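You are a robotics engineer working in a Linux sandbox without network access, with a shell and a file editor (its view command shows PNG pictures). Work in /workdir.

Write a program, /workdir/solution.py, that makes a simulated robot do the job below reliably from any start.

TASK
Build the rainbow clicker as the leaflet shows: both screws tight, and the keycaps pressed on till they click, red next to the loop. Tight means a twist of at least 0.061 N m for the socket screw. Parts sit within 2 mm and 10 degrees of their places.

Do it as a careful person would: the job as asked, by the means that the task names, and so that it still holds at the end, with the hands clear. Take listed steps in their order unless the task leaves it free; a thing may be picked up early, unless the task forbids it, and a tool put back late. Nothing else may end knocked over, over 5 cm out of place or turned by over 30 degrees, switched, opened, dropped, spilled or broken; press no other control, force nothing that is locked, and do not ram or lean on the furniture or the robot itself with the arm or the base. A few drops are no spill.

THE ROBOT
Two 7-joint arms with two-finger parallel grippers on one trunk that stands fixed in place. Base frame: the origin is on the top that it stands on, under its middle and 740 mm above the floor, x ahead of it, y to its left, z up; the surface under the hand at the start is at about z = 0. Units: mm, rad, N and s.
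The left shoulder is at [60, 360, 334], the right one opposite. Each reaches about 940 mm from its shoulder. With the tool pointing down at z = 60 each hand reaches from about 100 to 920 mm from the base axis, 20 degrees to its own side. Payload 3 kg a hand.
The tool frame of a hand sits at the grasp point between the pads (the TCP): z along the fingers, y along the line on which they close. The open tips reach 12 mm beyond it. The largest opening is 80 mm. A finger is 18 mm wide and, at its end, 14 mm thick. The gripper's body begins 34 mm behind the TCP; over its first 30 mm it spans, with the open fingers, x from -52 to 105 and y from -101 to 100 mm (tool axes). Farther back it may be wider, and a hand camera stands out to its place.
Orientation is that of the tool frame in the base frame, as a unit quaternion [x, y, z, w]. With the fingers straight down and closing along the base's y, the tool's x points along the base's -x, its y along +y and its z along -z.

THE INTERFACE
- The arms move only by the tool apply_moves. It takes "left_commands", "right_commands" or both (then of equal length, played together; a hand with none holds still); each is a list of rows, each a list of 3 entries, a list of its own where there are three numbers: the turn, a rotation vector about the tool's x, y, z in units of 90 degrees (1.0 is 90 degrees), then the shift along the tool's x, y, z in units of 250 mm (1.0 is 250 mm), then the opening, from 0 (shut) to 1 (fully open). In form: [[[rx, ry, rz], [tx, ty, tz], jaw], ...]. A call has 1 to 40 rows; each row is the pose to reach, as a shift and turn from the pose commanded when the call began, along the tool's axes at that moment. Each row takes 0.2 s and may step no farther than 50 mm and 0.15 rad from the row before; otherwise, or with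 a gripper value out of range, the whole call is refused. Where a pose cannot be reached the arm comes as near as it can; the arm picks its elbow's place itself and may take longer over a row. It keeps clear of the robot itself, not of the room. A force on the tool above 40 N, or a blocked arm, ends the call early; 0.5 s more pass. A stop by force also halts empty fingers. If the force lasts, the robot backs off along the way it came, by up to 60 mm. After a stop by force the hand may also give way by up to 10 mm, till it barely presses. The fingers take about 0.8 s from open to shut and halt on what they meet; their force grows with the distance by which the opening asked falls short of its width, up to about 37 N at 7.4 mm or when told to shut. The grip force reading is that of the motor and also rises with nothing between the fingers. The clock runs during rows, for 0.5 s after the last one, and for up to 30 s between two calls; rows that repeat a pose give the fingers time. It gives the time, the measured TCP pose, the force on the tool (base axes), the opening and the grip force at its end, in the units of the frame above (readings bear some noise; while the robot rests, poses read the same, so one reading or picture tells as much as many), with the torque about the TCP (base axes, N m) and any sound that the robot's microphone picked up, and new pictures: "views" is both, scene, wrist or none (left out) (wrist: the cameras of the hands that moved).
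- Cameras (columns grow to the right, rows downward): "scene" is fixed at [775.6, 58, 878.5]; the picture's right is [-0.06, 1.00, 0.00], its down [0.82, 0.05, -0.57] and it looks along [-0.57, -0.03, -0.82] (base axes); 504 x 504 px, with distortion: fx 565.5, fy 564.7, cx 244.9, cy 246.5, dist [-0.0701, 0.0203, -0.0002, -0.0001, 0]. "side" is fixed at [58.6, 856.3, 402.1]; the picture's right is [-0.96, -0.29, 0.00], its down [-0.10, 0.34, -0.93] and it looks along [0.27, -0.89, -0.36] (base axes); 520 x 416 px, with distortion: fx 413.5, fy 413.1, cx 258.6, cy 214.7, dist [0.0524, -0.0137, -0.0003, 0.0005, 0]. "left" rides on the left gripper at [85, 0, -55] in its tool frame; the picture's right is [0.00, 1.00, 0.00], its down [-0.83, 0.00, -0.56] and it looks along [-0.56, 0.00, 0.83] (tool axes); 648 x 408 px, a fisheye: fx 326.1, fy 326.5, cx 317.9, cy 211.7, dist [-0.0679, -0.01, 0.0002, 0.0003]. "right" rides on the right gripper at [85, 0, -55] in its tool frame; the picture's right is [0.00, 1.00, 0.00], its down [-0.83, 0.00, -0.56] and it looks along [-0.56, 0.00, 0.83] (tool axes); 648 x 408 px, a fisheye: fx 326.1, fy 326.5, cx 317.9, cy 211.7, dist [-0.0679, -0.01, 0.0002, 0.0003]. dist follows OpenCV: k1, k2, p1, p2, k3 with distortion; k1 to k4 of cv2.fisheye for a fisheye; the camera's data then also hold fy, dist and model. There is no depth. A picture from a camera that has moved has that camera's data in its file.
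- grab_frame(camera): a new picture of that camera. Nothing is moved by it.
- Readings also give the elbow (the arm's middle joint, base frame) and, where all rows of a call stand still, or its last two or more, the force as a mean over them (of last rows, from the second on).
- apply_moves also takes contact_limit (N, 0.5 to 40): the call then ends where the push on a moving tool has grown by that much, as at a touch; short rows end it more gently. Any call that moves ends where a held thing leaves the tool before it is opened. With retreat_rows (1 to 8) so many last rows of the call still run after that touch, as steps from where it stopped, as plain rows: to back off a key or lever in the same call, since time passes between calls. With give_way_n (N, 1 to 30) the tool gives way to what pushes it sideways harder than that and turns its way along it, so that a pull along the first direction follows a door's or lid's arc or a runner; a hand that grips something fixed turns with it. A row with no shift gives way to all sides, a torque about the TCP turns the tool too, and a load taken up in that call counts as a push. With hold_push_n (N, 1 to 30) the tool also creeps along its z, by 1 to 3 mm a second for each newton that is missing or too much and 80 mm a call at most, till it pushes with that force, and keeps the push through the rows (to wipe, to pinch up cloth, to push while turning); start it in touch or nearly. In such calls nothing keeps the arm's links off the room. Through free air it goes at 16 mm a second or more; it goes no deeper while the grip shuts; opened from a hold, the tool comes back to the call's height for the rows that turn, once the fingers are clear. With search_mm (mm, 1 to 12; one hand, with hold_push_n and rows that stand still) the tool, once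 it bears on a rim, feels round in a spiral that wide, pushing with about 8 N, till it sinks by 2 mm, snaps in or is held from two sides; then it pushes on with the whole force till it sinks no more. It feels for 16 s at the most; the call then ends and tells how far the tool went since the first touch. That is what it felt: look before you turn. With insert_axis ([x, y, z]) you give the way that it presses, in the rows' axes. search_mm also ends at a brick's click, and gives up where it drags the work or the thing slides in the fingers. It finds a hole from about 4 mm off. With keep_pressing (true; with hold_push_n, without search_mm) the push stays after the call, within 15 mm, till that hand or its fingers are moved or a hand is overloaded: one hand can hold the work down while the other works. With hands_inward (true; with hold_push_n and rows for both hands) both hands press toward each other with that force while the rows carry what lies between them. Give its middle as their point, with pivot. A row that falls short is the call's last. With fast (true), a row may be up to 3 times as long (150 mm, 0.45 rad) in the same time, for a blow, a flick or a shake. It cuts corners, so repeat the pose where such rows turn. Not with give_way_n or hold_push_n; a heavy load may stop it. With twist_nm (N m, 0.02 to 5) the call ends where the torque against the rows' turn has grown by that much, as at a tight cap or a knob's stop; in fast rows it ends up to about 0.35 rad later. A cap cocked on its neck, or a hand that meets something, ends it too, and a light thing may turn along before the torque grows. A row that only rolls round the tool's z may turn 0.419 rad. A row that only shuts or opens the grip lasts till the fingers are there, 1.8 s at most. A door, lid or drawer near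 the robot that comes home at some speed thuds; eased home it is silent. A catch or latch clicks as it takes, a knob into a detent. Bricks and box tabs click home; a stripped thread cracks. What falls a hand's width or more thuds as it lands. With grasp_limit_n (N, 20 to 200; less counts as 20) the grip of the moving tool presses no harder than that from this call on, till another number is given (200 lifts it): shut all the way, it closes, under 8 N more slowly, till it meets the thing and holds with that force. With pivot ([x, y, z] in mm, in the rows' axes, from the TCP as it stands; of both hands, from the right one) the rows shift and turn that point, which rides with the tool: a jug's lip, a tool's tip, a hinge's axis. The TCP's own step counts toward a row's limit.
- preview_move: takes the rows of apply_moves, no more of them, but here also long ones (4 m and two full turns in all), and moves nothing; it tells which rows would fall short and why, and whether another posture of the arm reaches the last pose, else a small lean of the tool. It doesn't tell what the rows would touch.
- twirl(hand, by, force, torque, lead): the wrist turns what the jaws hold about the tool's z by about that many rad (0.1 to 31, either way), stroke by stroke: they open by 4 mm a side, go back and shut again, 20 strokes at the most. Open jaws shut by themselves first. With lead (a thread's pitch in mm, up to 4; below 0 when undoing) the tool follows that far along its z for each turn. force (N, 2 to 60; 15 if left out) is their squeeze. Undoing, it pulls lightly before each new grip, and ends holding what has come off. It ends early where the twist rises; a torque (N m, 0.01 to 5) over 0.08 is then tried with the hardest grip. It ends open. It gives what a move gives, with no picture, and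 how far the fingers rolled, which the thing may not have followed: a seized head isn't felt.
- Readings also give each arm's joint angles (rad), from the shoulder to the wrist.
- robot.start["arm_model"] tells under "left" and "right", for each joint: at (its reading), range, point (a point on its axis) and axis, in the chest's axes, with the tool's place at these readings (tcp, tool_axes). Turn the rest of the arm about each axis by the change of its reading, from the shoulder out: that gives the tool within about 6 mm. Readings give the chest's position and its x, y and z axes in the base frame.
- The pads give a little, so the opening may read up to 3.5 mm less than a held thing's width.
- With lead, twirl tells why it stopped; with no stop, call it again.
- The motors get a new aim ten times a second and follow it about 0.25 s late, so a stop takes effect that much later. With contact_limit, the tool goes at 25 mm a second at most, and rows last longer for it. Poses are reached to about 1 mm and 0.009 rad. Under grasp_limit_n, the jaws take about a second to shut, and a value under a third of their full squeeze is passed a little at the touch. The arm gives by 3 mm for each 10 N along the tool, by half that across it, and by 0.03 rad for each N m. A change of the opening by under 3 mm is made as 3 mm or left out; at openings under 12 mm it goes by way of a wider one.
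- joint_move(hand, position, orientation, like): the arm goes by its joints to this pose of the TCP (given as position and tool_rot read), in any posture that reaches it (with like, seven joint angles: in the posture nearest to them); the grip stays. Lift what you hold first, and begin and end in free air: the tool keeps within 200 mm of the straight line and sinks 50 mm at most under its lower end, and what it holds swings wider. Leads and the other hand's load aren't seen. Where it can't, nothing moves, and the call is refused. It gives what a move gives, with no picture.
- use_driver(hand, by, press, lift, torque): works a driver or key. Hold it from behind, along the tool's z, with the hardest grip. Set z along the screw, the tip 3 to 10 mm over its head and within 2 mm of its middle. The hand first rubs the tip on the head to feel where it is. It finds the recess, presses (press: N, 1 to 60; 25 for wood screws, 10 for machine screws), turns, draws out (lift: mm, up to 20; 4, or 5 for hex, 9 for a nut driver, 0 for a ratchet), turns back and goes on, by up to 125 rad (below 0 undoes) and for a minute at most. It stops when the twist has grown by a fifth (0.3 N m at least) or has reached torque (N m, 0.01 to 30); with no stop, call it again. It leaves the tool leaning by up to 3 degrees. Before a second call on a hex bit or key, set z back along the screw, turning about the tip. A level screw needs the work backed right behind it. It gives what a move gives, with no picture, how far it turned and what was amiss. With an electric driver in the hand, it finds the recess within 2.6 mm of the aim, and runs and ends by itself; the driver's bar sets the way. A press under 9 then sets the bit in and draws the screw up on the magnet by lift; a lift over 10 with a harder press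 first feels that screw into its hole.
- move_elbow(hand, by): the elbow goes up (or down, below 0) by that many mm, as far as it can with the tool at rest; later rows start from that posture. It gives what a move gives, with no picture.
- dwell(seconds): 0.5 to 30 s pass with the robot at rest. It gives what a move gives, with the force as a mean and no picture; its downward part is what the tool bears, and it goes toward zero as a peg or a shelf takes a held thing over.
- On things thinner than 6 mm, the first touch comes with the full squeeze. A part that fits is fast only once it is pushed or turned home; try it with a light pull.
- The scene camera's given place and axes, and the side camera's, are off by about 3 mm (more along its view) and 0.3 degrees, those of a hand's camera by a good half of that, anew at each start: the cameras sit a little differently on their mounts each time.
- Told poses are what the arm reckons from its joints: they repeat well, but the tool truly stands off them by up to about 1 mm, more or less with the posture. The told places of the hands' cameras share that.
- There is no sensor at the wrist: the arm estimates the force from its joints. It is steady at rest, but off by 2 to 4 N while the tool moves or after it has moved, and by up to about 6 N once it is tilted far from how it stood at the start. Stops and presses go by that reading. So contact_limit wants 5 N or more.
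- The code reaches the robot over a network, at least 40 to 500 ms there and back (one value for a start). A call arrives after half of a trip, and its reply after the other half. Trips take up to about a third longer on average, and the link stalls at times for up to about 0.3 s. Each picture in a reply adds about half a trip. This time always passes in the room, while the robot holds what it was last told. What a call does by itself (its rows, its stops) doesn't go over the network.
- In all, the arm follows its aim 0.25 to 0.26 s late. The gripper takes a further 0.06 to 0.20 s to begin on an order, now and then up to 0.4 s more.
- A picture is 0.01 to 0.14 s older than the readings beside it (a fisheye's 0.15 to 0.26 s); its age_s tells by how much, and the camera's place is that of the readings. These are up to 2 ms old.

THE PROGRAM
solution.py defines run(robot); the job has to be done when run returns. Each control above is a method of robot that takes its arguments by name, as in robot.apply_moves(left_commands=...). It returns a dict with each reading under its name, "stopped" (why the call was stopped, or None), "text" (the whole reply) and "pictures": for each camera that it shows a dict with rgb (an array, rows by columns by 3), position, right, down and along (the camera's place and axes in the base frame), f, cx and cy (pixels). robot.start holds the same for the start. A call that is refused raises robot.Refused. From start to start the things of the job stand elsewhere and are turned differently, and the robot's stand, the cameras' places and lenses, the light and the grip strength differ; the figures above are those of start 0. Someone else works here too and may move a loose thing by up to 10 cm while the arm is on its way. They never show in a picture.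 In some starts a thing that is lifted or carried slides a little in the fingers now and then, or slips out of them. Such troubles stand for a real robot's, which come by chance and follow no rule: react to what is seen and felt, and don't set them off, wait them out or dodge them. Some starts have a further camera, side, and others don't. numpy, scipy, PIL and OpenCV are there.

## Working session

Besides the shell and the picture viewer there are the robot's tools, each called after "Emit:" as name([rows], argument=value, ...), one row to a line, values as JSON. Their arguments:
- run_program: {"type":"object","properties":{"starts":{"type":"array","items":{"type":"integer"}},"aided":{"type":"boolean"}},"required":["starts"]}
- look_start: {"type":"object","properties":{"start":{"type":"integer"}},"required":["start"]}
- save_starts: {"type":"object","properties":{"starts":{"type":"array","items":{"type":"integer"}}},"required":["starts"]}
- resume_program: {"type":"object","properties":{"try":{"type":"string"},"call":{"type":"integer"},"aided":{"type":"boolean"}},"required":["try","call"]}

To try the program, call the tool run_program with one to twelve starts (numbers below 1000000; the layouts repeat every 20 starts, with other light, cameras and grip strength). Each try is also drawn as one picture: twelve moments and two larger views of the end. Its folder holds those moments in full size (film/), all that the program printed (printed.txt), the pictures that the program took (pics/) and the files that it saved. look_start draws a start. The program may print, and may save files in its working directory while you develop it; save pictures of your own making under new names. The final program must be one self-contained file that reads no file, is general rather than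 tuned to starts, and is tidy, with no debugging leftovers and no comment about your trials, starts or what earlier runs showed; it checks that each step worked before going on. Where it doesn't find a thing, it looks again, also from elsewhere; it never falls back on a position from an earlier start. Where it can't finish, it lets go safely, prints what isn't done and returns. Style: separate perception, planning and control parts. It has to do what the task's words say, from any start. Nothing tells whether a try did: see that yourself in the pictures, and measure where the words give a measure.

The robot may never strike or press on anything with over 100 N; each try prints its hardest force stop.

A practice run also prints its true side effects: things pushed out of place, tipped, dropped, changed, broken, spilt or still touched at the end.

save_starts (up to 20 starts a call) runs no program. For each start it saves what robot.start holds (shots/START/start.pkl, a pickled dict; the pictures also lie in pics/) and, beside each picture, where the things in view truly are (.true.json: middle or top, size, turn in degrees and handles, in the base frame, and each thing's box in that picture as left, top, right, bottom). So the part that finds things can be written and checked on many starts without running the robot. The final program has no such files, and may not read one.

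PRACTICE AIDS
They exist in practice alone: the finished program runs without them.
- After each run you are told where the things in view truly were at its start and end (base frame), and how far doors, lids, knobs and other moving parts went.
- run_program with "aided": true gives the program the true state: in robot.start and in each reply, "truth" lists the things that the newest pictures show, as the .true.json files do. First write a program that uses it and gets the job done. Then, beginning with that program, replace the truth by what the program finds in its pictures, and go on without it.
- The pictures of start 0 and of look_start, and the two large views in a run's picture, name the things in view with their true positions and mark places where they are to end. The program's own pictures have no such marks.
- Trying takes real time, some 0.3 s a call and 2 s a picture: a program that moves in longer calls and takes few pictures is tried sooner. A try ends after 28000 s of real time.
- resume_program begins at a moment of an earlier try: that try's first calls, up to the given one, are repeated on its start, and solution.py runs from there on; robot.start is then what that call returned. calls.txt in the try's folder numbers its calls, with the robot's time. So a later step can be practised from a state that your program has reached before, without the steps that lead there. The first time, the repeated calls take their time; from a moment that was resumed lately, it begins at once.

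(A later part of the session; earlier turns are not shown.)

```bash
cd /workdir && cat src/4_planning.py
```

```text
# ======================================================================================
# Planning: the model of the room
# ======================================================================================

BASE = Pose()
SWITCH_FRAMES = lattice([-155, -200, -245], [10, 65], [0])
SCREW_STANDS = lattice([-155, -205], [130], [0])
LITTER, LOW_AIR, OPEN_AIR, SHOULDER_ROOM = 14.0, 130.0, 300.0, 146.0
SIDE = {"left": 1, "right": -1}
OTHER = {"left": "right", "right": "left"}


class Boxes:
    """Several boxes, laid out for quick distance checks."""

    def __init__(self, boxes):
        self.p, self.R = np.array([b.pose.p for b in boxes]), np.array([b.pose.R for b in boxes])
        self.half, self.margin = np.array([b.half for b in boxes]), np.array([b.margin for b in boxes])

    def distances(self, points):
        local = np.einsum("nmi,mij->nmj", points[:, None] - self.p, self.R)
        return norm(np.maximum(np.abs(local) - self.half, 0), axis=2) - self.margin

    def gap(self, body, frame, most=20.0):
        """The least room between these boxes and those of a body in a frame; below 0 if they overlap."""
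        centres = frame(body.p)
        near = self.distances(centres) - (norm(body.half, axis=1) + body.margin)[:, None] < most
        theirs, mine = np.nonzero(near)
        if not len(mine):
            return most
        pairs = [(centres[theirs], frame.R @ body.R[theirs], body.half[theirs]),
                 (self.p[mine], self.R[mine], self.half[mine])]
        nearest = [centres[theirs]]
        for p, R, half in pairs[::-1] * 2:
            local = np.clip(np.einsum("ni,nij->nj", nearest[-1] - p, R), -half, half)
            nearest.append(p + np.einsum("nij,nj->ni", R, local))
        first, second = (R.transpose(0, 2, 1) for _, R, _ in pairs)
        axes = unit(np.hstack([first, second, (nearest[-1] - nearest[-2])[:, None],
                               cross(first[:, :, None], second[:, None]).reshape(-1, 9, 3)]) + 1e-7)
        apart = np.abs(np.einsum("nki,ni->nk", axes, pairs[0][0] - pairs[1][0]))
        for _, R, half in pairs:
            apart -= (np.abs(axes @ R) * half[:, None]).sum(2)
        return min(most, (apart.max(1) - body.margin[theirs] - self.margin[mine]).min())


class World:
    """What is known to stand where."""

    def __init__(self, kit, leaflet, cloths):
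        self.kit, self.first_kit, self.case, self.parts = kit, kit, kit.shifted(UP * CASE_HEIGHT), []
        self.table = kit.p[2] - MAT_THICKNESS
        self.base_plates = [Box(BASE, (-104, 262 * side, -20), (155, 458 * side, 0)) for side in (-1, 1)]
        stand = (0, -LEAFLET_WIDTH / 2, 0), (150, LEAFLET_WIDTH / 2, LEAFLET_HEIGHT)
        self.cloths, self.sheet, self.scenery = cloths, Box(leaflet, *stand, -4), cloths + [Box(leaflet, *stand, 6)]
        self.robot = [Box(BASE, (-22, -22, -20), (22, 22, 25), 32), Box(BASE, (-120, -25, 40), (68, 25, 107), 6),
                      Box(Pose(UP * 107, leaning(np.pi, 17 * DEG)), (0, 0, 0), (0, 0, 700), 26)]
        for side in (-1, 1):
            self.robot += [Box(BASE, (60, 360 * side, 0), (60, 360 * side, 340), 68),
                           Box(BASE, (-95, 265 * side, 0), (60, 455 * side, 40))]
        self.move_kit(kit)

    def move_kit(self, kit):
        """Puts the mat, with all that is on it, somewhere else."""
        for part in self.parts:
            if self.floors[1].distance(part.pose.p) < 16:
                part.pose = kit @ self.kit.inverse @ part.pose
        self.kit, self.holder = kit, kit @ Pose(HOLDER_PLACE)
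        self.floors = [Box(BASE, (-2000, -2000, -500), (2000, 2000, self.table)), Box(kit, *MAT)]
        self.fixtures = ([Box(kit, at - (11, 11, 0), at + (11, 11, 2.5), 0.5) for at in SWITCH_FRAMES]
                         + [Box(kit, at - (5, 5, 0), at + (5, 5, 9), 1.4) for at in SCREW_STANDS]
                         + [Box(kit, (x - 4, 65, 0), (x + 4, 115, 9), 0.5) for x in (-52, 52)]
                         + [Box(kit, (x - 8, -10, 0), (x + 8, 10, CASE_HEIGHT)) for x in (-112, 112)]
                         + [Box(kit, (-255, -58, -1), (-165, -38, 0)), Box(kit, (-64, -25, 0), (64, 25, 9), 0.5),
                            Box(self.holder, (-11, -11, 0), (11, 11, HOLDER_HEIGHT), 1)])

    def move_case(self, case):
        """Takes note of a new measurement of the case; if that is well off, the mat has slid."""
        if apart(case, self.kit) > 3:
            self.move_kit(case.shifted(-UP * CASE_HEIGHT))
        self.case = case
        for part in self.parts:
            if part.seat:
                part.pose = case @ part.seat

    def make_room(self, place):
        """Draws the boxes round the cloths, which are generous, back from a place where a part is seen to lie."""
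        for box in self.cloths:
            local = box.pose.inverse(place)[:2]
            overlaps = box.half[:2] + 15 - np.abs(local)
            axis = overlaps.argmin()
            cut = np.clip(overlaps[axis], 0, box.half[axis]) / 2 * np.eye(3)[axis]
            box.pose, box.half = box.pose @ Pose(-np.sign(local[axis]) * cut), box.half - cut

    @property
    def drift(self):
        """How far the mat's middle or the screwdriver's holder is from where it first was."""
        points = [np.mean(MAT, 0), HOLDER_PLACE]
        return norm(self.kit(points) - self.first_kit(points), axis=1).max()

    @property
    def surface(self):
        """How far the top of the clicker's body, as built so far, lies above that of the case."""
        return PLATE_SEAT * len(self.seated(TOP_PLATE))

    @property
    def body(self):
        return Box(self.case, (-104, -19, -CASE_HEIGHT), (104, 19, self.surface))

    def loose(self, kind):
        return [part for part in self.parts if part.kind is kind and part.seat is None and part.held is None]

    def seated(self, kind, x=None):
        return [part for part in self.parts if part.kind is kind and part.seat and x in (None, part.seat.p[0])]

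    def neighbours(self, part):
        """The other small loose parts that lie close to a part."""
        return [other for kind in STOCK for other in self.loose(kind)
                if other is not part and norm(other.place - part.place) < 55]

    def beyond_mat(self, points, way):
        """Whether some places lie beyond the mat's far edge by no more than that way."""
        (left, _, bottom), (right, far, _) = MAT
        return Box(self.kit, (left - 10, far, bottom), (right + 10, far + way, 30)).distance(points) < 1

    def floor(self, points):
        """The height of the table, the mat, the clicker or the loose top plate at some places."""
        height = np.full(np.shape(points)[:-1], self.table)
        plates = [TOP_PLATE.boxes(plate.pose)[0] for plate in self.loose(TOP_PLATE) if plate.measured]
        for box in [*self.floors[1:], self.body, *plates]:
            over = (np.abs(box.pose.inverse(points))[..., :2] < box.half[:2]).all(-1)
            height = np.where(over, np.maximum(height, box.pose.p[2] + box.half[2]), height)
        return height

    def blinds(self, kind, paint, tight=False):
        """Boxes round the known things that could pass for a part by this paint; if tight, none round the cloths."""
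        boxes = self.robot + ([self.sheet] if tight else self.scenery)
        if paint not in PAINTS:
            boxes += self.fixtures + ([] if self.surface else [self.body])
        alike = next((group for group in LOOKALIKES if paint in group), [paint])
        for part in self.parts:
            if part.held or (part.kind is TOP_PLATE and (tight or part.seat)):
                continue
            if part.seat or (part.kind is not kind and (part.kind.width > kind.width or kind is DRIVER)):
                solids = zip(part.kind.boxes(part.pose, 1 if part.measured else 3), part.kind.shape.solids)
                boxes += [box for box, (own, _) in solids if own in alike or paint not in PAINTS]
        return boxes

    def swallows(self, kind, pose):
        corners = pose(kind.middle + 0.85 * (kind.corners - kind.middle))
        return (corners[:, 2] < self.floor(corners) - 0.5).any()

    def bears(self, kind, pose, floor):
        """Whether a part can lie in this pose on a floor of that height."""
        return abs(self.floor(pose(kind.middle)) - floor) < 0.1 and not self.swallows(kind, pose)

    def props(self, kind, pose):
        """Whether a part in this pose touches two things that could hold it up."""
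        others = [part for part in self.parts if part.kind is kind and norm(part.place - pose(kind.middle)) < 8]
        body = Boxes(kind.boxes(BASE))
        near = [box for box in self.floors + self.obstacles(others) if box.distance(pose(kind.corners)).min() < 20]
        return sum(Boxes([box]).gap(body, pose) < 1.5 for box in near) >= 2 and not self.swallows(kind, pose)

    def uneven(self, place):
        """Whether there is a step or a fixture near a place that a part could lean on."""
        heights = self.floor(place + ring(16, 0))
        return np.ptp(heights) > 1.5 or any(box.distance(place) < 16 for box in self.fixtures + self.scenery)

    def obstacles(self, but=()):
        """Boxes round all that stands on the table. A screwdriver not seen elsewhere is taken to be at home."""
        boxes = self.scenery + self.robot + self.fixtures + [self.body]
        if not any(part.kind is DRIVER and (part.held or part.measured) for part in [*self.parts, *but]):
            boxes += DRIVER.boxes(self.holder, 4)
        for part in self.parts:
            if part.held is None and part not in but:
                boxes += part.kind.boxes(part.pose, 0.3 if part.seat else 1 if part.measured else 4)
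        return boxes

    def hidden(self, eye, points, boxes=None):
        return np.any([box.hides(eye, points) for box in boxes or self.scenery + self.robot], 0)


# ======================================================================================
# Planning: arms and routes
# ======================================================================================

# The middles of the camera and of the palm's ends and centre.
HAND_POINTS = np.array([(77, 0, -76), (0, -58, -76), (0, 0, -76), (0, 58, -76)])
# Short and long moves of the shoulder and the elbow in all directions.
JOINT_STEPS = np.vstack([size * unit(lattice(*[(-1, 0, 1)] * 4, [0], [0], [0])) for size in (0.12, 0.3, 0.6, 1.0)])


class Chain:
    """The joints of one arm."""

    def __init__(self, model, chest):
        self.zero = np.array(model["at"])
        self.low, self.high = np.array(model["range"]).T
        self.points, self.axes = chest(model["point"]), unit(model["axis"] @ chest.R.T)
        self.tool = chest @ Pose(model["tcp"], turn(turn_vector(np.transpose(model["tool_axes"]))))

    def forward(self, joints):
        """The tool's pose, and a point and the direction of each joint's axis."""
        R, p, points, axes = np.eye(3), np.zeros(3), [], []
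        for point, axis, angle in zip(self.points, self.axes, joints - self.zero):
            points.append(R @ point + p)
            axes.append(R @ axis)
            R = R @ turn(axis * angle)
            p = points[-1] - R @ point
        return Pose(p, R) @ self.tool, np.array(points), np.array(axes)

    def spare(self, joints):
        """How far the joint that is nearest to a limit stands from it."""
        return np.minimum(joints - self.low, self.high - joints).min()

    def height(self, joints):
        """How high the hand is, or the room that the wrist needs below it."""
        tool, points, _ = self.forward(joints)
        return min(tool.p[2], points[4, 2] - 160)

    def fold_gap(self, joints):
        """How far the wrist and the hand are from where the robot stops them short of their own shoulder."""
        tool, points, axes = self.forward(joints)
        wrist = [tool(-240 * UP), points[4] + 57 * axes[5], points[4] - 95 * axes[5]]
        offsets = np.vstack([*wrist, tool(HAND_POINTS)]) - points[1]
        return norm(offsets - np.outer(np.clip(offsets @ axes[1], -83, 83), axes[1]), axis=1).min() - 120

    def strain(self, joints):
        """How awkward a posture is: a twisted or straight wrist, a stretched or folded arm, a joint near its limit."""
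        return (25 * ramp(abs(joints[4]), 0.6, 1.6) + 12 * ramp(abs(joints[5]), 0.4, 0.1) + 4 * abs(joints[2])
                + 30 * ramp(joints[3], 2.1, 0.8) + 40 * ramp(self.fold_gap(joints), 30, 0)
                + np.interp(self.spare(joints), (0.03, 0.12, 0.3), (45, 6, 0)))

    def swivel(self, joints):
        """How far the elbow stands out of the upright plane through the shoulder and the wrist."""
        _, points, _ = self.forward(joints)
        return abs((points[3] - points[0]) @ unit(cross(UP, points[4] - points[0])))

    def solve(self, target, joints, steps=8, easing=0):
        """Joints near the given ones that reach the target, or None.

        In the first `easing` steps the elbow also moves to keep joints off their limits.
        """
        for step in range(steps):
            tool, points, axes = self.forward(joints)
            error = np.r_[(target.p - tool.p) / 300, cv2.Rodrigues(target.R @ tool.R.T)[0][:, 0]]
            if step >= easing and norm(error) < 2e-3:
                return joints
            jacobian = np.vstack([cross(axes, tool.p - points).T / 300, axes.T])
            inverse = jacobian.T @ np.linalg.inv(jacobian @ jacobian.T + 1e-3 * np.eye(6))
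            change = inverse @ error
            if step < easing:
                wish = ramp(joints - self.low, 0.5, 0) - ramp(self.high - joints, 0.5, 0)
                wish[2] -= 0.3 * joints[2]
                change += 0.4 * (wish - inverse @ (jacobian @ wish))
            joints = np.clip(joints + change / max(1, norm(change) / 0.6), self.low - 0.04, self.high + 0.04)
        return None

    def follow(self, poses, joints):
        """The joints along a run of close poses, or None if one of them comes to a limit."""
        track, least = [], min(0.03, self.spare(joints) - 0.02)
        for pose in poses:
            reached = self.solve(pose, joints)
            if reached is None or self.spare(reached) < least or np.abs(reached - joints).max() > 0.6:
                return None
            track.append(joints := reached)
        return track

    def postures(self, target):
        """Ways to reach a pose: with the wrist behind the hand and, near the shoulder, beyond it."""
        out = target([0, 0, -207]) - self.points[0]
        if norm(out) > 805:
            return
        aim = np.arctan2(out[1], out[0]) * np.sign(self.axes[0, 2])
        wrists = [(0.0, 0.6)] + ([(2.5, -0.3), (-2.5, -0.3), (1.4, 0.3), (-1.4, 0.3)] if norm(out[:2]) < 320 else [])
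        for roll, bend in wrists:
            seed = np.array([aim, 0.2, 0.0, 2.5, roll, bend, -0.8])
            tool, _, axes = self.forward(seed)
            spin = turn_vector(target.R @ tool.R.T @ turn(swing(target.R[:, 2], tool.R[:, 2])))
            seed[6] += spin @ target.R[:, 2] * (axes[6] @ tool.R[:, 2])
            joints = self.solve(target, seed, steps=24, easing=16)
            if joints is not None and self.spare(joints) > 0.04:
                yield joints

    def balls(self, joints):
        """Centres and radii of balls that cover the arm from the hand to the shoulder."""
        tool, points, _ = self.forward(joints)
        centres = np.vstack([tool([[0, 0, -135], [0, 0, -205]]), np.linspace(points[4], points[3], 6),
                             np.linspace(points[2], points[1], 4)])
        return centres, np.r_[55, 60, 65, [75] * 9]


@lru_cache(maxsize=None)
def hand_body(opening, kind=None, held=None):
    """The boxes of a hand, and of the part that it holds, in the tool's frame."""
    camera = Pose(CAMERA_PLACE, turn([0, -34 * DEG, 0]))
    return Boxes(finger_boxes(BASE, opening) + (kind.boxes(held) if kind else []) + [
        palm_box(BASE), Box(BASE, (-32, -101, -110), (32, 101, -60), 1),
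        Box(BASE, (-52, -25, -79), (-27, 25, -45), 0.5), Box(BASE, (20, -12, -100), (88, 12, -68), 1),
        Box(camera, (-8, -14, -25), (19.5, 14, -3), 1)])


@lru_cache(maxsize=None)
def hand_outline(opening):
    """The outermost points of the fingers, the camera, the palm and the block behind it."""
    return np.vstack([box.points() for box in finger_boxes(BASE, opening)] + [
        lattice([109], [-12, 0, 12], [-69]), lattice([96], [-12, 0, 12], [-50]),
        lattice([-11, 11], [-100, 100], [-38, -104]), lattice([-22, 22], np.linspace(-93, 93, 9), [-48, -104]),
        lattice([-52], [-18, 18], [-45, -100, -151])])


def from_base(points):
    """The level way from the axis of the nearer arm's base to some points."""
    return (points - np.where(points[..., 1:2] > 0, [65.7, 353.6, 0], [65.7, -353.6, 0])) * [1, 1, 0]


def base_gap(tool, opening=24):
    """How far a hand is from where the robot stops it short of an arm's base."""
    points = tool(hand_outline(round(opening)))
    radii = np.interp(points[:, 2], (22, 33, 146, 160, 200), (83, 97, 97, 88, 78))
    return (norm(from_base(points), axis=1) - radii).min()


def between(start, end, long_way=False, reach=45.0, twist=0.14):
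    """Close poses from one tool pose up to another. The long way turns round the other way."""
    leans = [swing(-UP, pose.R[:, 2]) for pose in (start, end)]
    first, last = (turn(-lean) @ pose.R for lean, pose in zip(leans, (start, end)))
    yaw = Pose(R=last @ first.T).yaw
    yaw -= long_way * np.copysign(2 * np.pi, yaw)
    count = int(max(norm(end.p - start.p) / reach, (abs(yaw) + norm(leans[1] - leans[0])) / twist)) + 1
    return [Pose(start.p + (end.p - start.p) * share,
                 turn(leans[0] + (leans[1] - leans[0]) * share) @ turn(UP * yaw * share) @ first)
            for share in np.arange(1, count + 1) / count]


def raised(pose, height):
    return pose.shifted(UP * max(0.0, height - pose.p[2]))


def inward(pose, way):
    """A pose moved toward the middle of the table, by that much at most."""
    shift = ([400, 0, 0] - pose.p) * [1, 1, 0]
    return pose.shifted(shift * min(1, way / (norm(shift) + 1e-9)))


def parking(hand):
    return Pose([380, 540 * SIDE[hand], 430], tool_axes(0))


@dataclass(eq=False)
class Option:
    """One way to do something: a hand goes to the first of the poses, then on through the others."""
    cost: float
    hand: str
    poses: list
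    opening: float = None


@dataclass(eq=False)
class Route:
    """Legs of close poses, then postures that the arm goes to by its joints."""
    legs: list
    postures: tuple = ()


class Planner:
    """Finds ways for one arm through the world while the other is parked."""

    def __init__(self, chains, world):
        self.chains, self.world = chains, world
        self.parked, self.usual = {}, {hand: next(chain.postures(parking(hand))) for hand, chain in chains.items()}
        for hand, chain in chains.items():
            centres, radii = chain.balls(self.usual[hand])
            self.parked[hand] = [Box(BASE, c, c, r) for c, r in zip(centres, [*radii[:-1], SHOULDER_ROOM])]
            self.parked[hand] += [Box(BASE, centres[-1], centres[-1] - UP * 180, 84),
                                  Box(parking(hand), (-52, -101, -110), (113, 101, 12), 10)]

    def room(self, hand, but=(), litter=0.0):
        """What is in a hand's way, with the floors raised by the height of `litter` that nobody has seen."""
        floors = [box.moved(Pose(UP * litter)) for box in self.world.floors]
        return Boxes(floors + self.world.obstacles(but) + self.parked[OTHER[hand]])

    def track(self, hand, poses, joints, room, leeway=0.0):
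        """The joints along a run of close poses, if the arm's links get through it freely."""
        track = min(map(base_gap, poses)) > min(0, base_gap(poses[0])) - 1 and self.chains[hand].follow(poses, joints)
        if track and all(self.link_gap(hand, step, room) >= leeway for step in track):
            return track
        return None

    def link_gap(self, hand, joints, room):
        centres, radii = self.chains[hand].balls(joints)
        return min(self.chains[hand].fold_gap(joints), *(room.distances(centres[:7]).min(1) - radii[:7]))

    @staticmethod
    def clears(poses, ends, body, room):
        """Whether a hand keeps its distance along some poses. Near the ends, as much as it has there will do."""
        ends = [(end.p, room.gap(body, end) - 0.5) for end in ends]
        return all(room.gap(body, pose, 10) >= min(10, *(gap + 0.1 * norm(pose.p - end) for end, gap in ends))
                   for pose in poses)

    @staticmethod
    def onward(poses):
        return [poses[0]] + [p for a, b in zip(poses, poses[1:]) for p in between(a, b, twist=0.3)]

    def postures(self, hand, poses):
        """The postures from which an arm can go through the poses."""
        if min(map(base_gap, poses)) < 1.5:
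            return
        room = self.room(hand)
        for joints in self.chains[hand].postures(poses[0]):
            if self.track(hand, self.onward(poses), joints, room) is not None:
                yield joints

    def detours(self, hand, start, goal):
        """Corners of ways from the start to the goal, lowest first."""
        yield []
        lowest = max(start.p[2], goal.p[2])
        heights = [lowest + 1] + [h for h in (100, 160, 240, 340, 430) if h > lowest + 20]
        for height in heights:
            yield [raised(start, height), raised(goal, height)]
        for height in [h for h in heights if h > 150]:
            ends = [raised(inward(pose, 100), height) for pose in (start, goal)]
            yield ends
            for axes in (goal.R, start.R, tool_axes(0)):
                yield [ends[0], Pose([400, 100 * SIDE[hand], height], axes), ends[1]]

    def trace(self, hand, stops, joints, body, room, long_way=False, posture=None):
        """The legs between some stops and the joints at the last, if the arm gets there freely and near a posture."""
        spans = [(a, b, long_way and index == max(0, len(stops) - 3))
                 for index, (a, b) in enumerate(zip(stops, stops[1:]))]
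        path = stops[:1] + [pose for span in spans for pose in between(*span, twist=0.3)]
        track = self.track(hand, path, joints, room, min(0, self.link_gap(hand, joints, room)) - 3)
        if not track or (posture is not None and np.abs(track[-1] - posture)[3:].max() > 1.1):
            return None
        poses = (pose for span in spans for pose in between(*span, reach=15))
        if not self.clears(poses, (stops[0], stops[-1]), body, room):
            return None
        return [between(*span) for span in spans], track[-1]

    def passable(self, hand, postures, body, room):
        """Whether an arm gets freely from each of some postures to the next by its joints."""
        steps = np.vstack([np.linspace(a, b, int(np.abs(b - a)[:6].max() / 0.06) + 8)
                           for a, b in zip(postures, postures[1:])])
        leeway = min(0, self.link_gap(hand, steps[0], room)) - 3
        poses = (self.chains[hand].forward(step)[0] for step in steps)
        return (self.clears(poses, [next(poses)], body, room)
                and all(self.link_gap(hand, step, room) > leeway for step in steps[::-2]))

    def routes(self, option, posture, start, joints, body):
        """Free routes to an option's first pose, from which the arm can go on through the others."""
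        hand, goal = option.hand, option.poses[0]
        room = self.room(hand, litter=LITTER)
        for corners, long_way in itertools.product(self.detours(hand, start, goal), (False, True)):
            way = self.trace(hand, [start, *corners, goal], joints, body, room, long_way, posture)
            if way and self.track(hand, self.onward(option.poses), way[1], self.room(hand), -3):
                yield Route(way[0])

    def unfolding(self, hand, joints, body, room, height):
        """Postures from a given one on that gain height and room, up to one with the hand at a height; or None."""
        chain, postures = self.chains[hand], [joints]

        def gain(posture):
            return (min(chain.height(posture), height) + 2 * min(chain.fold_gap(posture), 60)
                    - 20 * norm(posture - postures[-1]))

        least = min(0.01, chain.spare(joints))
        while chain.height(last := postures[-1]) < height - 30:
            steps = sorted((step for step in last + JOINT_STEPS if chain.spare(step) >= least), key=gain)[:-60:-1]
            postures.append(next((step for step in steps if self.passable(hand, [last, step], body, room)), None))
            if postures[-1] is None or len(postures) > 5:
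                return None
        return postures

    def ascents(self, hand, pose, joints, body, room, air):
        """Routes up to a height. Where a straight lift falls short, the arm unfolds for the rest."""
        tops = [raised(inward(pose, way), air) for way in (0, 160)]
        lifts = [pose.shifted(UP * rise) for rise in (100, 60, 25)] + [pose @ Pose(-UP * 80), pose]
        for corner in tops + lifts:
            way = self.trace(hand, [pose, corner], joints, body, room)
            for height in (air, 1.4 * air) if way else ():
                postures = self.unfolding(hand, way[1], body, room, height)
                if postures:
                    yield Route(way[0], postures)

    def changes(self, option, posture, start, joints, body):
        """Routes that rise into the air and come down in the posture for the option's first pose; with a load, low.

        Near the shoulder the wrist has no room to turn over, so these also lead by way of the parking place.
        """
        hand = option.hand
        room, loaded = self.room(hand, litter=LITTER), any(part.held for part in self.world.parts)
        for air in [LOW_AIR] * loaded + [OPEN_AIR]:
            detours = [[]] + [[self.usual[hand]]] * (air == OPEN_AIR)
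            falls = list(itertools.islice(self.ascents(hand, option.poses[0], posture, body, room, air), 4))
            for rise in self.ascents(hand, start, joints, body, room, air) if falls else ():
                for detour, fall in itertools.product(detours, falls):
                    if self.passable(hand, [rise.postures[-1], *detour, fall.postures[-1]], body, room):
                        yield Route(rise.legs, rise.postures[1:] + detour + fall.postures[::-1])
                        break
```

```bash
cd /workdir && cat src/7_job.py
```

```text
# ======================================================================================
# The job: finding things
# ======================================================================================

# Camera places (for the left hand) and tilts from which the whole table is seen.
SURVEY = [(400, 400, 380, 34), (270, 300, 370, 42), (270, 150, 370, 48), (400, 110, 380, 32)]
# The hand's yaws and tilts for seeing the case from all round.
KIT_LOOKS = np.array([(0, 0), (-80, 10), (0, 40), (90, 0), (170, 10)]) * DEG
# How much more than convincing the fit of a dull part has to be as long as there are other places to look.
CAUTION = 0.07


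class Scout:
    """Takes the cameras round the table and keeps the model of the room up to date."""

    def __init__(self, robot):
        self.arms = {hand: Arm(robot, hand) for hand in HANDS}
        chest = Pose(robot.start["chest position"], turn(turn_vector(np.transpose(robot.start["chest axes"]))))
        self.chains = {hand: Chain(robot.start["arm_model"][hand], chest) for hand in HANDS}
        self.world = self.handling = self.pilot = self.loop_side = None
        self.first_views, self.dead_ends, self.surveys = [], [], 0
        self.shaken = False  # whether the mat may have slid

    def survey_poses(self, hand, stray=False):
        """The poses of a survey. Stray ones look from somewhat elsewhere each time."""
        aside = stray * leaning(2.4 * self.surveys)[:, 0]
        for x, y, z, tilt in SURVEY:
            axes = tool_axes(0.3 * aside[1], tilt * DEG)
            yield Pose([x, y * SIDE[hand], z] + 30 * aside - axes @ CAMERA_PLACE, axes)

    def first_survey(self):
        for arm in self.arms.values():
            above = raised(arm.pose, 345)
            arm.follow([between(arm.pose, above), between(above, parking(arm.hand))])
        self.first_views = []
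        for hand in ("left", "right"):
            for pose in self.survey_poses(hand, self.surveys > 0):
                self.arms[hand].move(pose)
                self.first_views.append(self.arms[hand].look())
            if hand == "left":
                self.arms[hand].move(parking(hand))
        self.surveys += 1
        return list(self.first_views)

    def survey(self, stray):
        views = []
        for hand in sorted(HANDS, key=lambda hand: hand != self.pilot.active):
            for pose in self.survey_poses(hand, stray):
                with suppress(NoWay):
                    views.append(self.view([Option(0, hand, [pose], 80.0)], "the table"))
        self.surveys += 1
        return views

    def view(self, options, what):
        _, arm = self.pilot.take(options, f"see {what}")
        view = arm.look()
        if arm.load:
            view.cover(arm.load.kind.boxes(view.tool @ arm.load.held, 2))
        return view

    def kit_views(self, hand, looks):
        views = []
        for yaw, tilt in looks:
            with suppress(NoWay):
                views.append(self.view(self.handling.overviews(hand, -SIDE[hand] * yaw, tilt), "the kit"))
        return views

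    def fit_kit(self, views, plate, case, height_slack):
        """Measures the kit and the cameras; gives the kit's frame and the top plate's pose."""
        (plate, case), mounts = calibrate(views, [PLATE, case_shape()], [plate, case], height_slack)
        kit = Pose([*case.p[:2], (case.p[2] - CASE_HEIGHT + plate.p[2] - PLATE_REST[2]) / 2], leaning(case.yaw))
        for hand, arm in self.arms.items():
            own = [view for view in views if view.hand == hand]
            arm.mount, arm.gains = mounts[hand], arm.gains * white_balance(own, kit)
            for view in own:
                arm.corrected(view)
        return kit, Pose([*plate.p[:2], kit.p[2] + PLATE_REST[2]], plate.R)

    def furnish(self, world, plate, views, active):
        """Takes up a new model of the room, with the parts that the views show."""
        world.parts = [Part(TOP_PLATE, plate, measured=True, flat=True)]
        planner = Planner(self.chains, world)
        self.world, self.handling, self.pilot = world, Handling(planner), Pilot(self.arms, planner, active)
        for kind in STOCK:
            self.note(kind, sightings(views, kind, world))

    def feel_case(self, hand):
        """How much higher than it looks a hand feels the top of the case to be."""
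        option, arm = self.pilot.take(self.handling.touches(self.world.case.p, [hand], 12.0), "touch the case")
        arm.settle(option.poses[1].shifted(UP * 3), tolerance=1)
        arm.press(6)
        error = arm.lowest - self.world.case.p[2]
        arm.nudge(UP * 25)
        return error

    def learn_table(self):
        views = self.first_survey()
        plate = spot_plate(views, 18)
        if plate is None:
            raise Setback("cannot find the kit")
        plate = search(views, PLATE, [plate], lattice(*[np.arange(-4, 5)] * 2, np.arange(-8, 9, 2)))[0]
        kit, plate = self.fit_kit(views, plate, plate @ Pose(UP * CASE_HEIGHT - PLATE_REST), 50)
        scenery = find_leaflet(views, kit), find_cloths(views, kit)
        self.furnish(World(kit, *scenery), plate, views, "right")
        for hand in ("right", "left"):
            views += self.kit_views(hand, KIT_LOOKS)
        kit, plate = self.fit_kit(views, plate, self.world.case, 50)
        self.world.move_kit(kit)
        self.world.move_case(kit.shifted(UP * CASE_HEIGHT))
        errors = []
        for hand in ("left", "right"):
            with suppress(NoWay):
                errors.append(self.feel_case(hand))
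        rise = UP * np.mean([error for error in errors if abs(error) < 2.8] or [0])
        kit, plate = self.fit_kit(views, plate.shifted(rise), self.world.case.shifted(rise), 0.02)
        self.furnish(World(kit, *scenery), plate, views, self.pilot.active)
        self.loop_side = loop_side(views, self.world.case)

    def trust(self, kind, place):
        """What is left of the trust in a place after the times that no such part was to be had there."""
        return 0.6 ** sum(other is kind and norm(place - at) < 20 for other, at in self.dead_ends)

    def note(self, kind, seen):
        """Takes the likeliest of the sightings and of the known loose parts of a kind as its parts."""
        parts = self.world.loose(kind)
        for place, backing in seen:
            if all(norm((place - part.place)[:2]) > 14 for part in parts):
                parts.append(Part(kind, kind.posed(place, np.eye(3)), backing * self.trust(kind, place)))
        others = [part for part in self.world.parts if part not in parts]
        missing = STOCK.get(kind, 1) - sum(part.kind is kind for part in others)
        spare = 2 if missing and kind in (SWITCH, SCREW) else 0
        self.world.parts = others + sorted(parts, key=lambda part: -part.backing)[:missing + spare]

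    def leads(self, kind):
        """Sightings to follow up in turn, each time with less caution: those noted, then those of fresh surveys."""
        yield [], CAUTION
        for stray, caution in ((False, CAUTION), (True, CAUTION / 2), (True, 0)):
            views = self.survey(stray)
            yield sightings(views, kind, self.world, tight=True, before=self.first_views), caution
            yield sightings(views, kind, self.world, tight=stray), caution

    def locate(self, kind):
        """Finds a loose part of a kind and measures how it lies. The screwdriver is first looked for in its holder."""
        for seen, caution in self.leads(kind):
            if kind is DRIVER and not any(part.flat for part in self.world.loose(kind)):
                self.world.parts.append(Part(kind, self.world.holder, 3.0, flat=True))
            for _ in range(3 if seen else 6):
                if seen:
                    self.note(kind, seen)
                part = max(self.world.loose(kind), key=lambda part: part.backing, default=None)
                if part and self.examine(part, caution):
                    self.note(kind, [])
                    return part
        raise Lost(f"cannot find the {kind.name}")

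    def examine(self, part, caution=CAUTION):
        """Looks at a part from close by. If it is not there, notes what is to be seen round about."""
        kind, place, views, near = part.kind, part.place, [], []
        enough = kind.convincing + (0 if kind in CAPS else caution)
        while len(views) < 4:
            views.append(self.view(self.handling.looks(place, views, [part]), f"the {kind.name}"))
            if len(views) < (2 if kind.faces else 3):
                continue
            (pose, score), flat = refit(views, kind, part.pose) if part.flat else (None, 0), True
            if score > enough:
                break
            seen = sightings(views[-2:], kind, self.world, place, 70, tight=True)
            near = [at for at, _ in seen if norm((at - place)[:2]) < 30] or near
            if near:
                pose, score, flat = fit_part(views, kind, min(near, key=lambda at: norm(at - place)), self.world)
            if score < kind.convincing / 2 or (flat and score > kind.convincing + 0.1):
                break
        known = self.world.seated(kind) + [other for other in self.world.loose(kind) if other.measured]
        if score > enough and all(other is part or norm(pose(kind.middle) - other.place) > 6 for other in known):
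            part.backing = part.backing if part.measured else max(part.backing, 1.0)
            part.pose, part.flat, part.measured = pose, flat, True
            self.world.make_room(part.place)
            return True
        self.dead_ends.append((kind, place))
        self.handling.failures += [view.tool for view in views]
        self.world.parts.remove(part)
        seen = sightings(views[-2:], kind, self.world, place, 140, tight=kind not in CAPS)
        self.note(kind, [(at, 0.8 * backing) for at, backing in seen if backing > 0.35])
        return False

    def examine_neighbours(self, part):
        """Measures the parts round a part that are known only roughly; tells whether there were any."""
        rough = [other for other in self.world.neighbours(part) if not other.measured]
        for other in rough:
            if other in self.world.parts:
                with suppress(NoWay):
                    self.examine(other)
        return bool(rough)
```

```bash
cd /workdir && cat src/5_handling.py
```

```text
# ======================================================================================
# Planning: looks, grasps and where to put things
# ======================================================================================

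RELEASE_TILTS = np.array([0, 15, -15, 30, -29, 44]) * DEG
GRASP_TILTS = np.r_[RELEASE_TILTS, np.array([48, 52, 57, 60]) * DEG]
MAT_GYRATION, MOST_DRIFT = 170.0, 42.0


def stroke_angle(sixths):
    """The turn that takes a screw on by so many sixths of a turn, with the play of the key in its socket."""
    return (60 * sixths + 9) * DEG


def spins(kind):
    """The turns about its own axis under which a part stays the same."""
    return [Pose(R=leaning(angle)) for angle in np.linspace(0, 2 * np.pi, kind.faces or 18, endpoint=False)]


def closing_lines(part, wanted=None):
    """Directions along which the fingers can close on a part, each with a cost and the point to close on."""
    kind, pose, axis = part.kind, part.pose, part.pose.R[:, 2]
    if kind.faces or (wanted is None and abs(axis[2]) > 0.9):
        across = [(pose @ spin).R[:, 1] for spin in spins(kind)]
    else:
        across = np.outer((1, -1), unit(cross(axis, UP if wanted is None else cross(axis, wanted))))
    return [(0, line, pose(kind.waist)) for line in across] + [(30, sign * axis, part.place) for sign in (1, -1)]


def squeezed(kind, held):
    """A part's pose in the hand once the fingers have centred it and turned it square to them."""
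    sideways = np.array([0.0, 1.0, 0.0])
    _, line, point = max(closing_lines(Part(kind, held), sideways), key=lambda entry: entry[1] @ sideways)
    return Pose(point * [1, 0, 1], turn(swing(line, sideways))) @ held.shifted(-point)


def landing(kind, tilt):
    """The cost of letting go of a part at a tilt, with the work that then remains, and the tilt it will rest at."""
    rest = kind.rests[np.searchsorted(kind.brinks, tilt / DEG)]
    fall, regrasps = abs(tilt / DEG - rest), sum(ramp(tilt / DEG, brink - 11, brink + 3) for brink in kind.brinks)
    return (1 if kind.faces else 0.4) * (fall + 2 * max(fall - 25, 0) + 120 * regrasps), rest


def release_costs(kind, axis):
    """For each tilt of the hand, the cost of letting go of a part whose axis lies so in it."""
    return np.array([landing(kind, np.arccos(np.clip(axis @ (np.sin(tilt), 0, -np.cos(tilt)), -1, 1)))[0]
                     for tilt in RELEASE_TILTS])


def stances(part, skews=(0,)):
    """Tool poses that have a part between the pads, each with the cost of taking it so and laying it down."""
    for cost, line, point in closing_lines(part):
        slope, yaw = np.arcsin(np.clip(line[2], -1, 1)), np.arctan2(-line[0], line[1])
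        rolls = np.unique(np.round(np.clip(slope, -0.4, 0.4) * np.array([0, 0.5, 1]), 1))
        for skew, roll, tilt in lattice(skews, rolls, GRASP_TILTS):
            askew = np.hypot(skew, slope - roll)
            if askew < 0.85:
                axes = turn(UP * (yaw + skew)) @ turn([roll, 0, 0]) @ tool_axes(0, tilt)
                on_pad = np.array([-11.5 * tilt, 0, FINGERTIP]) - 10 * np.array([-np.sin(tilt), 0, np.cos(tilt)])
                tool = Pose(point - axes @ on_pad, axes)
                gripped = squeezed(part.kind, tool.inverse @ part.pose).R[:, 2]
                yield (cost + 60 * askew + 100 * max(0, askew - 0.5) + 6 * abs(tilt) + 150 * max(0, tilt - 45 * DEG)
                       + release_costs(part.kind, gripped).min()), tool


def overhang(part, tool):
    """How far a part's middle, or its waist if that is nearer, lies off the firm middle of the pads."""
    offsets = tool.inverse(part.pose([part.kind.middle, part.kind.waist])) - UP * (FINGERTIP - 9)
    return max(0.0, np.abs(offsets[:, [0, 2]]).max(1).min() - 5.5)


def passage(poses, room):
    """The least room, up to 2 mm, that a shut hand has on its way through some poses."""
    return min(room.gap(hand_body(1), pose, 2) for ends in zip(poses, poses[1:]) for pose in between(*ends, reach=6))


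class Handling:
    """Works out the options for seeing, taking and putting down parts."""

    def __init__(self, planner):
        self.planner, self.world = planner, planner.world
        self.failures, self.handicaps = [], dict.fromkeys(HANDS, 0)

    def doubt(self, tool):
        """The extra cost of a tool pose that has been tried before and did not finish its step."""
        return 30 * sum(norm(tool.p - tried.p) < 10 and (tool.R * tried.R).sum() > 2.85 for tried in self.failures)

    def looks(self, point, earlier=(), but=(), tilts=(15, 30, 45, 0, 60, -15)):
        """Options for seeing a point from close by, and from another side than the earlier views."""
        obstacles = self.world.obstacles(but)
        floors = [box.moved(Pose(UP * LITTER)) for box in self.world.floors]
        room, body = Boxes(floors + self.world.obstacles()), hand_body(80)
        obstacles = [box for box in obstacles if box.distance(point) > 3]
        found = []
        for yaw, tilt, far, aside in lattice(np.arange(0, 360, 30), tilts, [1, 1.4, 2], [0, -45, 45]):
            axes = tool_axes(yaw * DEG, tilt * DEG)
            sight = axes @ np.array([-65, aside, 110]) * far
            pose = Pose(point - sight - axes @ CAMERA_PLACE, axes)
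            apart = min([norm(swing(unit(sight), unit(point - view.camera.p))) for view in earlier], default=1)
            slant = norm(swing(unit(sight), -UP))
            cost = 40 * (far - 1) + 90 * ramp(apart, 0.85, 0.2) + 50 * ramp(slant, 0.6, 1.2) + 5 * slant
            if pose.p[0] > -40 and base_gap(pose, 80) > 4 and room.gap(body, pose, 12) >= 12:
                found.append((cost + 60 * ramp(pose.p[0], 60, -30) + self.doubt(pose), pose))
        eyes = np.reshape([pose(CAMERA_PLACE) for _, pose in found], (-1, 3))
        return [Option(cost + 100 * blind, hand, [pose], 80.0) for hand in HANDS
                for (cost, pose), blind in zip(found, self.world.hidden(point, eyes, obstacles))]

    def overviews(self, hand, yaw, tilt):
        """Options for seeing the case and the top plate together."""
        loads = [(part.kind, part.held) for part in self.world.parts if part.held]
        room, body = self.planner.room(hand, litter=LITTER * len(loads)), hand_body(80, *sum(loads, ()))
        for aside, far, along in lattice([0, -0.3, 0.3], [180, 220, 270], [0, -60, 60]):
            axes = tool_axes(yaw + aside, tilt)
            pose = Pose(self.world.kit([along, 45, 16]) - axes @ (CAMERA_PLACE + far * unit([-1.0, 0, 2])), axes)
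            if room.gap(body, pose) > 15:
                yield Option(30 * abs(aside) + 0.2 * far + 0.1 * abs(along), hand, [pose], 80.0)

    def touches(self, point, hands, opening, quarters=range(4)):
        """Options for setting the fingertips down on a point; at even quarter turns they close across the clicker."""
        for hand, quarter in itertools.product(hands, quarters):
            tool = Pose(point + UP * FINGERTIP, tool_axes(self.world.case.yaw + quarter * np.pi / 2))
            yield Option(10 * (quarter % 2), hand, [tool.shifted(UP * 25), tool], opening)

    @staticmethod
    def hover(part, grasp, opening):
        """The pose from which a hand comes down to a grasp, aslant where an arm's base is in the way; or None."""
        back, top = unit(UP - grasp.R[:, 1] * grasp.R[2, 1]), part.pose(part.kind.corners)[:, 2].max()
        for slant in (0, 15, 30):
            above = grasp.shifted(back * (top + 26 - grasp.p[2]) - slant * grasp.R[:, 2])
            if all(base_gap(pose, opening) > 2 for pose in [grasp, *between(grasp, above, reach=6)]):
                return above
        return None

    def approach(self, part, tool, room, rise=0.0):
        """A way down to a grasp, which may be raised by up to `rise`: cost, poses and opening, or None."""
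        across = tool.inverse(part.pose(part.kind.bulk))[:, 1]
        span, shut = 2 * np.abs(across).max(), np.ptp(across)
        back = unit(UP - tool.R[:, 1] * tool.R[2, 1])
        least = 0.7 if rise else -0.5
        for play, cost in ((12, 0), (6, 12)):
            if span + play > 80:
                continue
            bodies = [hand_body(round(opening)) for opening in np.linspace(span + play, shut, 3)]
            risen = 0.0
            while risen <= rise:
                grasp = tool.shifted(back * risen)
                gap = min(room.gap(body, grasp, 4) for body in bodies)
                if gap >= least:
                    above = self.hover(part, grasp, span + play)
                    if above and all(room.gap(bodies[0], pose, 1) > 0.5 for pose in between(grasp, above, reach=6)):
                        return cost + 1.5 * risen + 2 * (4 - gap) + self.doubt(grasp), [above, grasp], span + play
                    break
                risen += np.clip(least + 0.05 - gap, 0.3, 3)
        return None

    def final_grasps(self, part, fees):
        """Options for taking a part in a hold in which it is built in. `fees` has the cost of each hand and hold."""
        room = Boxes(self.world.floors + self.world.obstacles([part]))
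        for hold in part.kind.holds:
            tools = [part.pose @ spin @ hold.inverse for spin in spins(part.kind)]
            if not part.kind.faces:
                tools = [min(tools, key=lambda tool: tool.R[2, 2])]
            for cost, *way in filter(None, (self.approach(part, tool, room) for tool in tools)):
                yield from (Option(cost + fees[hand, hold] - min(fees.values()), hand, *way)
                            for hand in HANDS if (hand, hold) in fees)

    def interim_grasps(self, part):
        """Options for taking a part in order to lay it down where it is easier to get, the likeliest first.

        Where there is little room, the part lies toward the pads' edges, or one finger rakes it in.
        """
        spikes, size = part.kind.boxes(part.pose)[:part.kind.spikes], part.kind.width
        room = Boxes(self.world.floors + self.world.obstacles([part]) + spikes)
        floor, rim = self.world.floor(part.place), max(8.5, 5.5 + size / 4)
        shifts = lattice(rim * np.array([0, -0.4, 0.4, -0.7, 0.7, -1, 1]), [0, -14, 14, -24, 24], [0])
        extras = 300 / size * (shifts[:, 0] / rim) ** 2 + 2 * np.abs(shifts[:, 1])
        skews = np.r_[np.arange(-45, 46, 15) * DEG, wrap(self.world.kit.yaw - part.pose.yaw, np.pi / 2)]
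        trials = [(cost + extra, tool.shifted(tool.levelled().R @ shift))
                  for cost, tool in stances(part, skews) for shift, extra in zip(shifts, extras)]
        for cost, tool in sorted(trials, key=lambda trial: trial[0] + self.doubt(trial[1])):
            raked = tool(tool.inverse(part.place) * [1, 0, 1])
            likely = overhang(part, tool) < 0.45 * size and self.world.floor(raked) == floor and base_gap(tool) > 0
            way = likely and self.approach(part, tool, room, rise=14 if spikes else 11)
            if not way or overhang(part, way[1][1]) > 0.45 * size:
                continue
            extra, poses, opening = way
            taken = Part(part.kind, None, held=squeezed(part.kind, poses[1].inverse @ part.pose))
            for hand in HANDS:
                if next(self.planner.postures(hand, poses), None) is not None:
                    fee = min(self.least_cost(self.homings(hand, taken, 0)), 250) if part.kind is DRIVER else 0
                    yield Option(100 + cost + extra + 12 * overhang(part, poses[1]) + fee, hand, poses, opening)

    def drags(self, part):
        """Options for setting the shut fingertips on a part that no grasp reaches, and drawing it into the open."""
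        room, body = Boxes(self.world.obstacles([part])), Boxes(part.kind.boxes(BASE))
        corners = part.pose(part.kind.corners)
        top = corners[corners[:, 2] > corners[:, 2].max() - 1].mean(0)
        way = max(ring(20, 0), key=lambda way: sum(room.gap(body, part.pose.shifted(way / k)) * k for k in (1, 2, 4)))
        for yaw, *aside in lattice(np.arange(0, 360, 45) * DEG, [0, -4, 4, -8, 8], [0, -7, 7], [0]):
            tool = Pose(top + UP * FINGERTIP, tool_axes(self.world.kit.yaw + yaw)) @ Pose(aside)
            poses = [tool.shifted(UP * 35), tool, tool.shifted(way)]
            gap = passage(poses, room)
            if gap > 0.3:
                yield from (Option(norm(aside) - 4 * gap + self.doubt(tool), hand, poses, 1.0) for hand in HANDS)

    def edge_grasps(self, plate):
        """Options for taking the top plate anywhere along its edges with an upright hand, however it leans."""
        room = Boxes(self.world.floors + self.world.obstacles([plate]))
        for along, turned in lattice(np.linspace(-94, 94, 21), [0, np.pi]):
            low = plate.pose(lattice([along], [-19, 19], [-6]))[:, 2].min()
            tool = Pose([*plate.pose([along, 0, -3])[:2], low + FINGERTIP], tool_axes(plate.pose.yaw + turned))
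            if way := self.approach(plate, tool, room, rise=3):
                yield from (Option(way[0] + 0.2 * abs(along), hand, *way[1:]) for hand in HANDS)

    def slides(self, plate):
        """Options for pushing the top plate along the case, best toward the end where the mat is free of fixtures."""
        kit, room = self.world.kit, Boxes(self.world.floors + self.world.obstacles([plate]))
        free = kit.R[:, 0] * np.sign(kit.inverse(plate.place)[1])
        for along, aside, quarter in lattice([-104, 104], [0, -10, 10, -20, 20], range(4)):
            end = plate.pose([along, aside, -4])
            ahead = free * np.sign((plate.place - end) @ free)
            start = end + UP * FINGERTIP - (21 if quarter % 2 else 15) * ahead
            tool = Pose(start, tool_axes(kit.yaw + quarter * np.pi / 2))
            poses = [tool.shifted(UP * 35), tool, tool.shifted(45 * ahead)]
            if (gap := passage(poses, room)) > 0.3:
                cost = abs(aside) - 40 * ahead @ free - 4 * gap + self.doubt(tool)
                yield from (Option(cost, hand, poses, 1.0) for hand in HANDS)

    def shoves(self, place):
        """Options for pushing the mat by its near edge, so that a place on it comes away from an arm's base.

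        A push beside the middle also turns the mat. Neither it nor the holder may drift far.
        """
        kit, room = self.world.kit, Boxes(self.world.floors + self.world.obstacles())
        levers = np.array([kit.inverse(place)[0], 0, HOLDER_PLACE[0]])
        for along, quarter in itertools.product(range(-180, 181, 20), range(4)):
            gain, *drifts = (MAT_GYRATION ** 2 + along * levers) / (MAT_GYRATION ** 2 + along ** 2)
            way = min(24, (MOST_DRIFT - self.world.drift) / max(drifts))
            start = kit([along, MAT[0][1] - (20, 14)[quarter % 2], FINGERTIP + 2 - MAT_THICKNESS])
            tool = Pose(start, tool_axes(kit.yaw + quarter * np.pi / 2))
            poses = [tool.shifted(UP * 35), tool, tool.shifted((7 + way) * kit.R[:, 1])]
            if gain * way > 6 and all(room.gap(hand_body(1), pose, 2) > 1.5 for pose in between(*poses[:2], reach=10)):
                yield from (Option(self.doubt(tool) - 40 * gain, hand, poses, 1.0) for hand in HANDS)

    def least_cost(self, options):
        """The cost, with that of the arm's posture, of the best option that can be reached."""
        least = np.inf
        for option in sorted(options, key=lambda option: option.cost):
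            if option.cost < least - 5:
                strains = map(self.planner.chains[option.hand].strain, self.planner.postures(option.hand, option.poses))
                least = min(least, option.cost + min(strains, default=np.inf))
        return least

    def fees(self, kind, tasks):
        """What a part's task costs, for each hand and hold that can do it. A slanted or lopsided hold is less firm."""
        fees = {(hand, hold): self.least_cost(tasks(hand, Part(kind, None, held=hold))) + self.handicaps[hand]
                + 250 * abs(hold.tilt - kind.holds[0].tilt) + abs(hold(kind.waist)[0])
                for hand in HANDS for hold in kind.holds}
        return {way: fee for way, fee in fees.items() if fee < np.inf}

    def clearings(self, part, count=10):
        """Level free places to lay a part down, each with a cost."""
        places = lattice(np.arange(150, 480, 15), np.arange(-360, 361, 15), [0])
        places[:, 2] = self.world.floor(places)
        radius = norm(part.kind.corners - part.kind.middle, axis=1).max()
        room = Boxes(self.world.obstacles([part])).distances(places + 8 * UP).min(1) - radius
        level = np.ptp(self.world.floor(places[:, None] + ring(min(radius, 40) + 16, 0)), axis=1) < 0.1
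        costs = norm((places - [350, 0, 0]) * [0.07, 0.02, 0], axis=1) + 0.4 * np.maximum(0, 45 - room)
        costs += 25 * self.world.beyond_mat(places, 90)
        costs[~level | (room < 10)] = np.inf
        for _ in range(count):
            best = costs.argmin()
            if costs[best] < np.inf:
                yield costs[best], places[best]
                costs[norm(places - places[best], axis=1) < 60] = np.inf

    def releases(self, hand, part, opening, fees):
        """Options for laying a held part down so that a hand can then take it in its final hold."""
        kind, room = part.kind, self.planner.room(hand)
        body, empty = hand_body(opening + 10, kind, part.held), hand_body(opening + 10)
        costs = release_costs(kind, part.held.R[:, 2]) + 6 * np.abs(RELEASE_TILTS)
        for (cost, place), yaw in itertools.product(self.clearings(part), np.arange(0, 360, 30) * DEG):
            onward = {}
            for index in np.argsort(costs)[:3]:
                axes = tool_axes(yaw, RELEASE_TILTS[index]) @ part.held.R
                pose = kind.standing(kind.posed(place, axes), place[2] + 0.7)
                tool = pose @ part.held.inverse
                drop = max(0.0, 1.0 - room.gap(empty, tool, 1))
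                poses = [tool.shifted(UP * (drop + 30)), tool.shifted(UP * drop)]
                if drop < 10 and min(room.gap(body, step, 1) for step in between(*poses, reach=10)) > 0.3:
                    rest = landing(kind, pose.tilt)[1]
                    if rest not in onward:
                        onward[rest] = self.regrasp_cost(kind, pose, rest, place[2], fees)
                    yield Option(cost + costs[index] + 2 * drop + onward[rest] + self.doubt(poses[1]), hand, poses)

    def regrasp_cost(self, kind, pose, rest, floor, fees):
        """What the next grasp will cost once a part let go in this pose has come to rest at a tilt."""
        heading = np.arctan2(pose.R[1, 2], pose.R[0, 2])
        axes = leaning(heading, rest * DEG)
        if rest % 180 == 0:
            axes = turn(swing(pose.R[:, 2], axes[:, 2])) @ pose.R
        part = Part(kind, kind.standing(kind.posed(pose(kind.middle), axes), floor))
        if rest == kind.rests[0]:
            return min(self.least_cost(self.final_grasps(part, fees)), 200)
        room, tools = Boxes(self.world.floors + self.world.obstacles()), list(stances(part))
        least = min(cost for cost, _ in tools)
        ways = [(cost - least, self.approach(part, tool, room, rise=9)) for cost, tool in tools if cost < least + 35]
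        options = [Option(2 * extra, hand, *way[1:]) for extra, way in ways if way for hand in HANDS]
        return min(self.least_cost(options), 200)

    def placings(self, seat, hover, hand, part, fuss=0):
        """Options for bringing a held part to a seat from that high above it; turned round, it costs `fuss` more."""
        loose = [other for kind in [part.kind, *STOCK] for other in self.world.loose(kind)]
        room, body = self.planner.room(hand, [part, *loose]), hand_body(round(part.kind.width + 8))
        for spin in spins(part.kind):
            tool = self.world.case @ seat @ spin @ part.held.inverse
            poses = [tool.shifted(UP * hover), tool]
            gap = min(room.gap(body, pose, 3) for pose in between(*poses, reach=8))
            crosswise = abs(tool.R[:, 1] @ self.world.case.R[:, 0]) * (part.kind.faces == 4)
            if gap > -0.6:
                yield Option(25 * crosswise - 3 * gap + fuss * (spin.yaw != 0) + self.doubt(tool), hand, poses)

    def homings(self, hand, part, fuss=100):
        """Options for putting the held plate or screwdriver back."""
        home, hover = self.world.kit @ Pose(PLATE_REST), 30
        if part.kind is DRIVER:
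            home, hover = self.world.holder, HOLDER_HEIGHT + 26
        return self.placings(self.world.case.inverse @ home, hover, hand, part, fuss)

    def strokes(self, socket, hand, driver):
        """Options for turning a screw: down into its socket, then round clockwise as far as the wrist allows."""
        room, body = self.planner.room(hand, self.world.loose(DRIVER)), hand_body(round(DRIVER.width))
        tip = self.world.case(socket)
        for yaw, steps in lattice(np.arange(0, 360, 15) * DEG, [4, 3, 2, 1]):
            angles = np.linspace(0, stroke_angle(steps), int(steps) + 1)
            poses = [Pose(tip, leaning(yaw - angle)) @ driver.held.inverse for angle in angles]
            if all(base_gap(pose) > 2 and room.gap(body, pose) > 15 for pose in self.planner.onward(poses)):
                yield Option(130 / steps + self.doubt(poses[0]), hand, [poses[0].shifted(UP * 26)] + poses)
```

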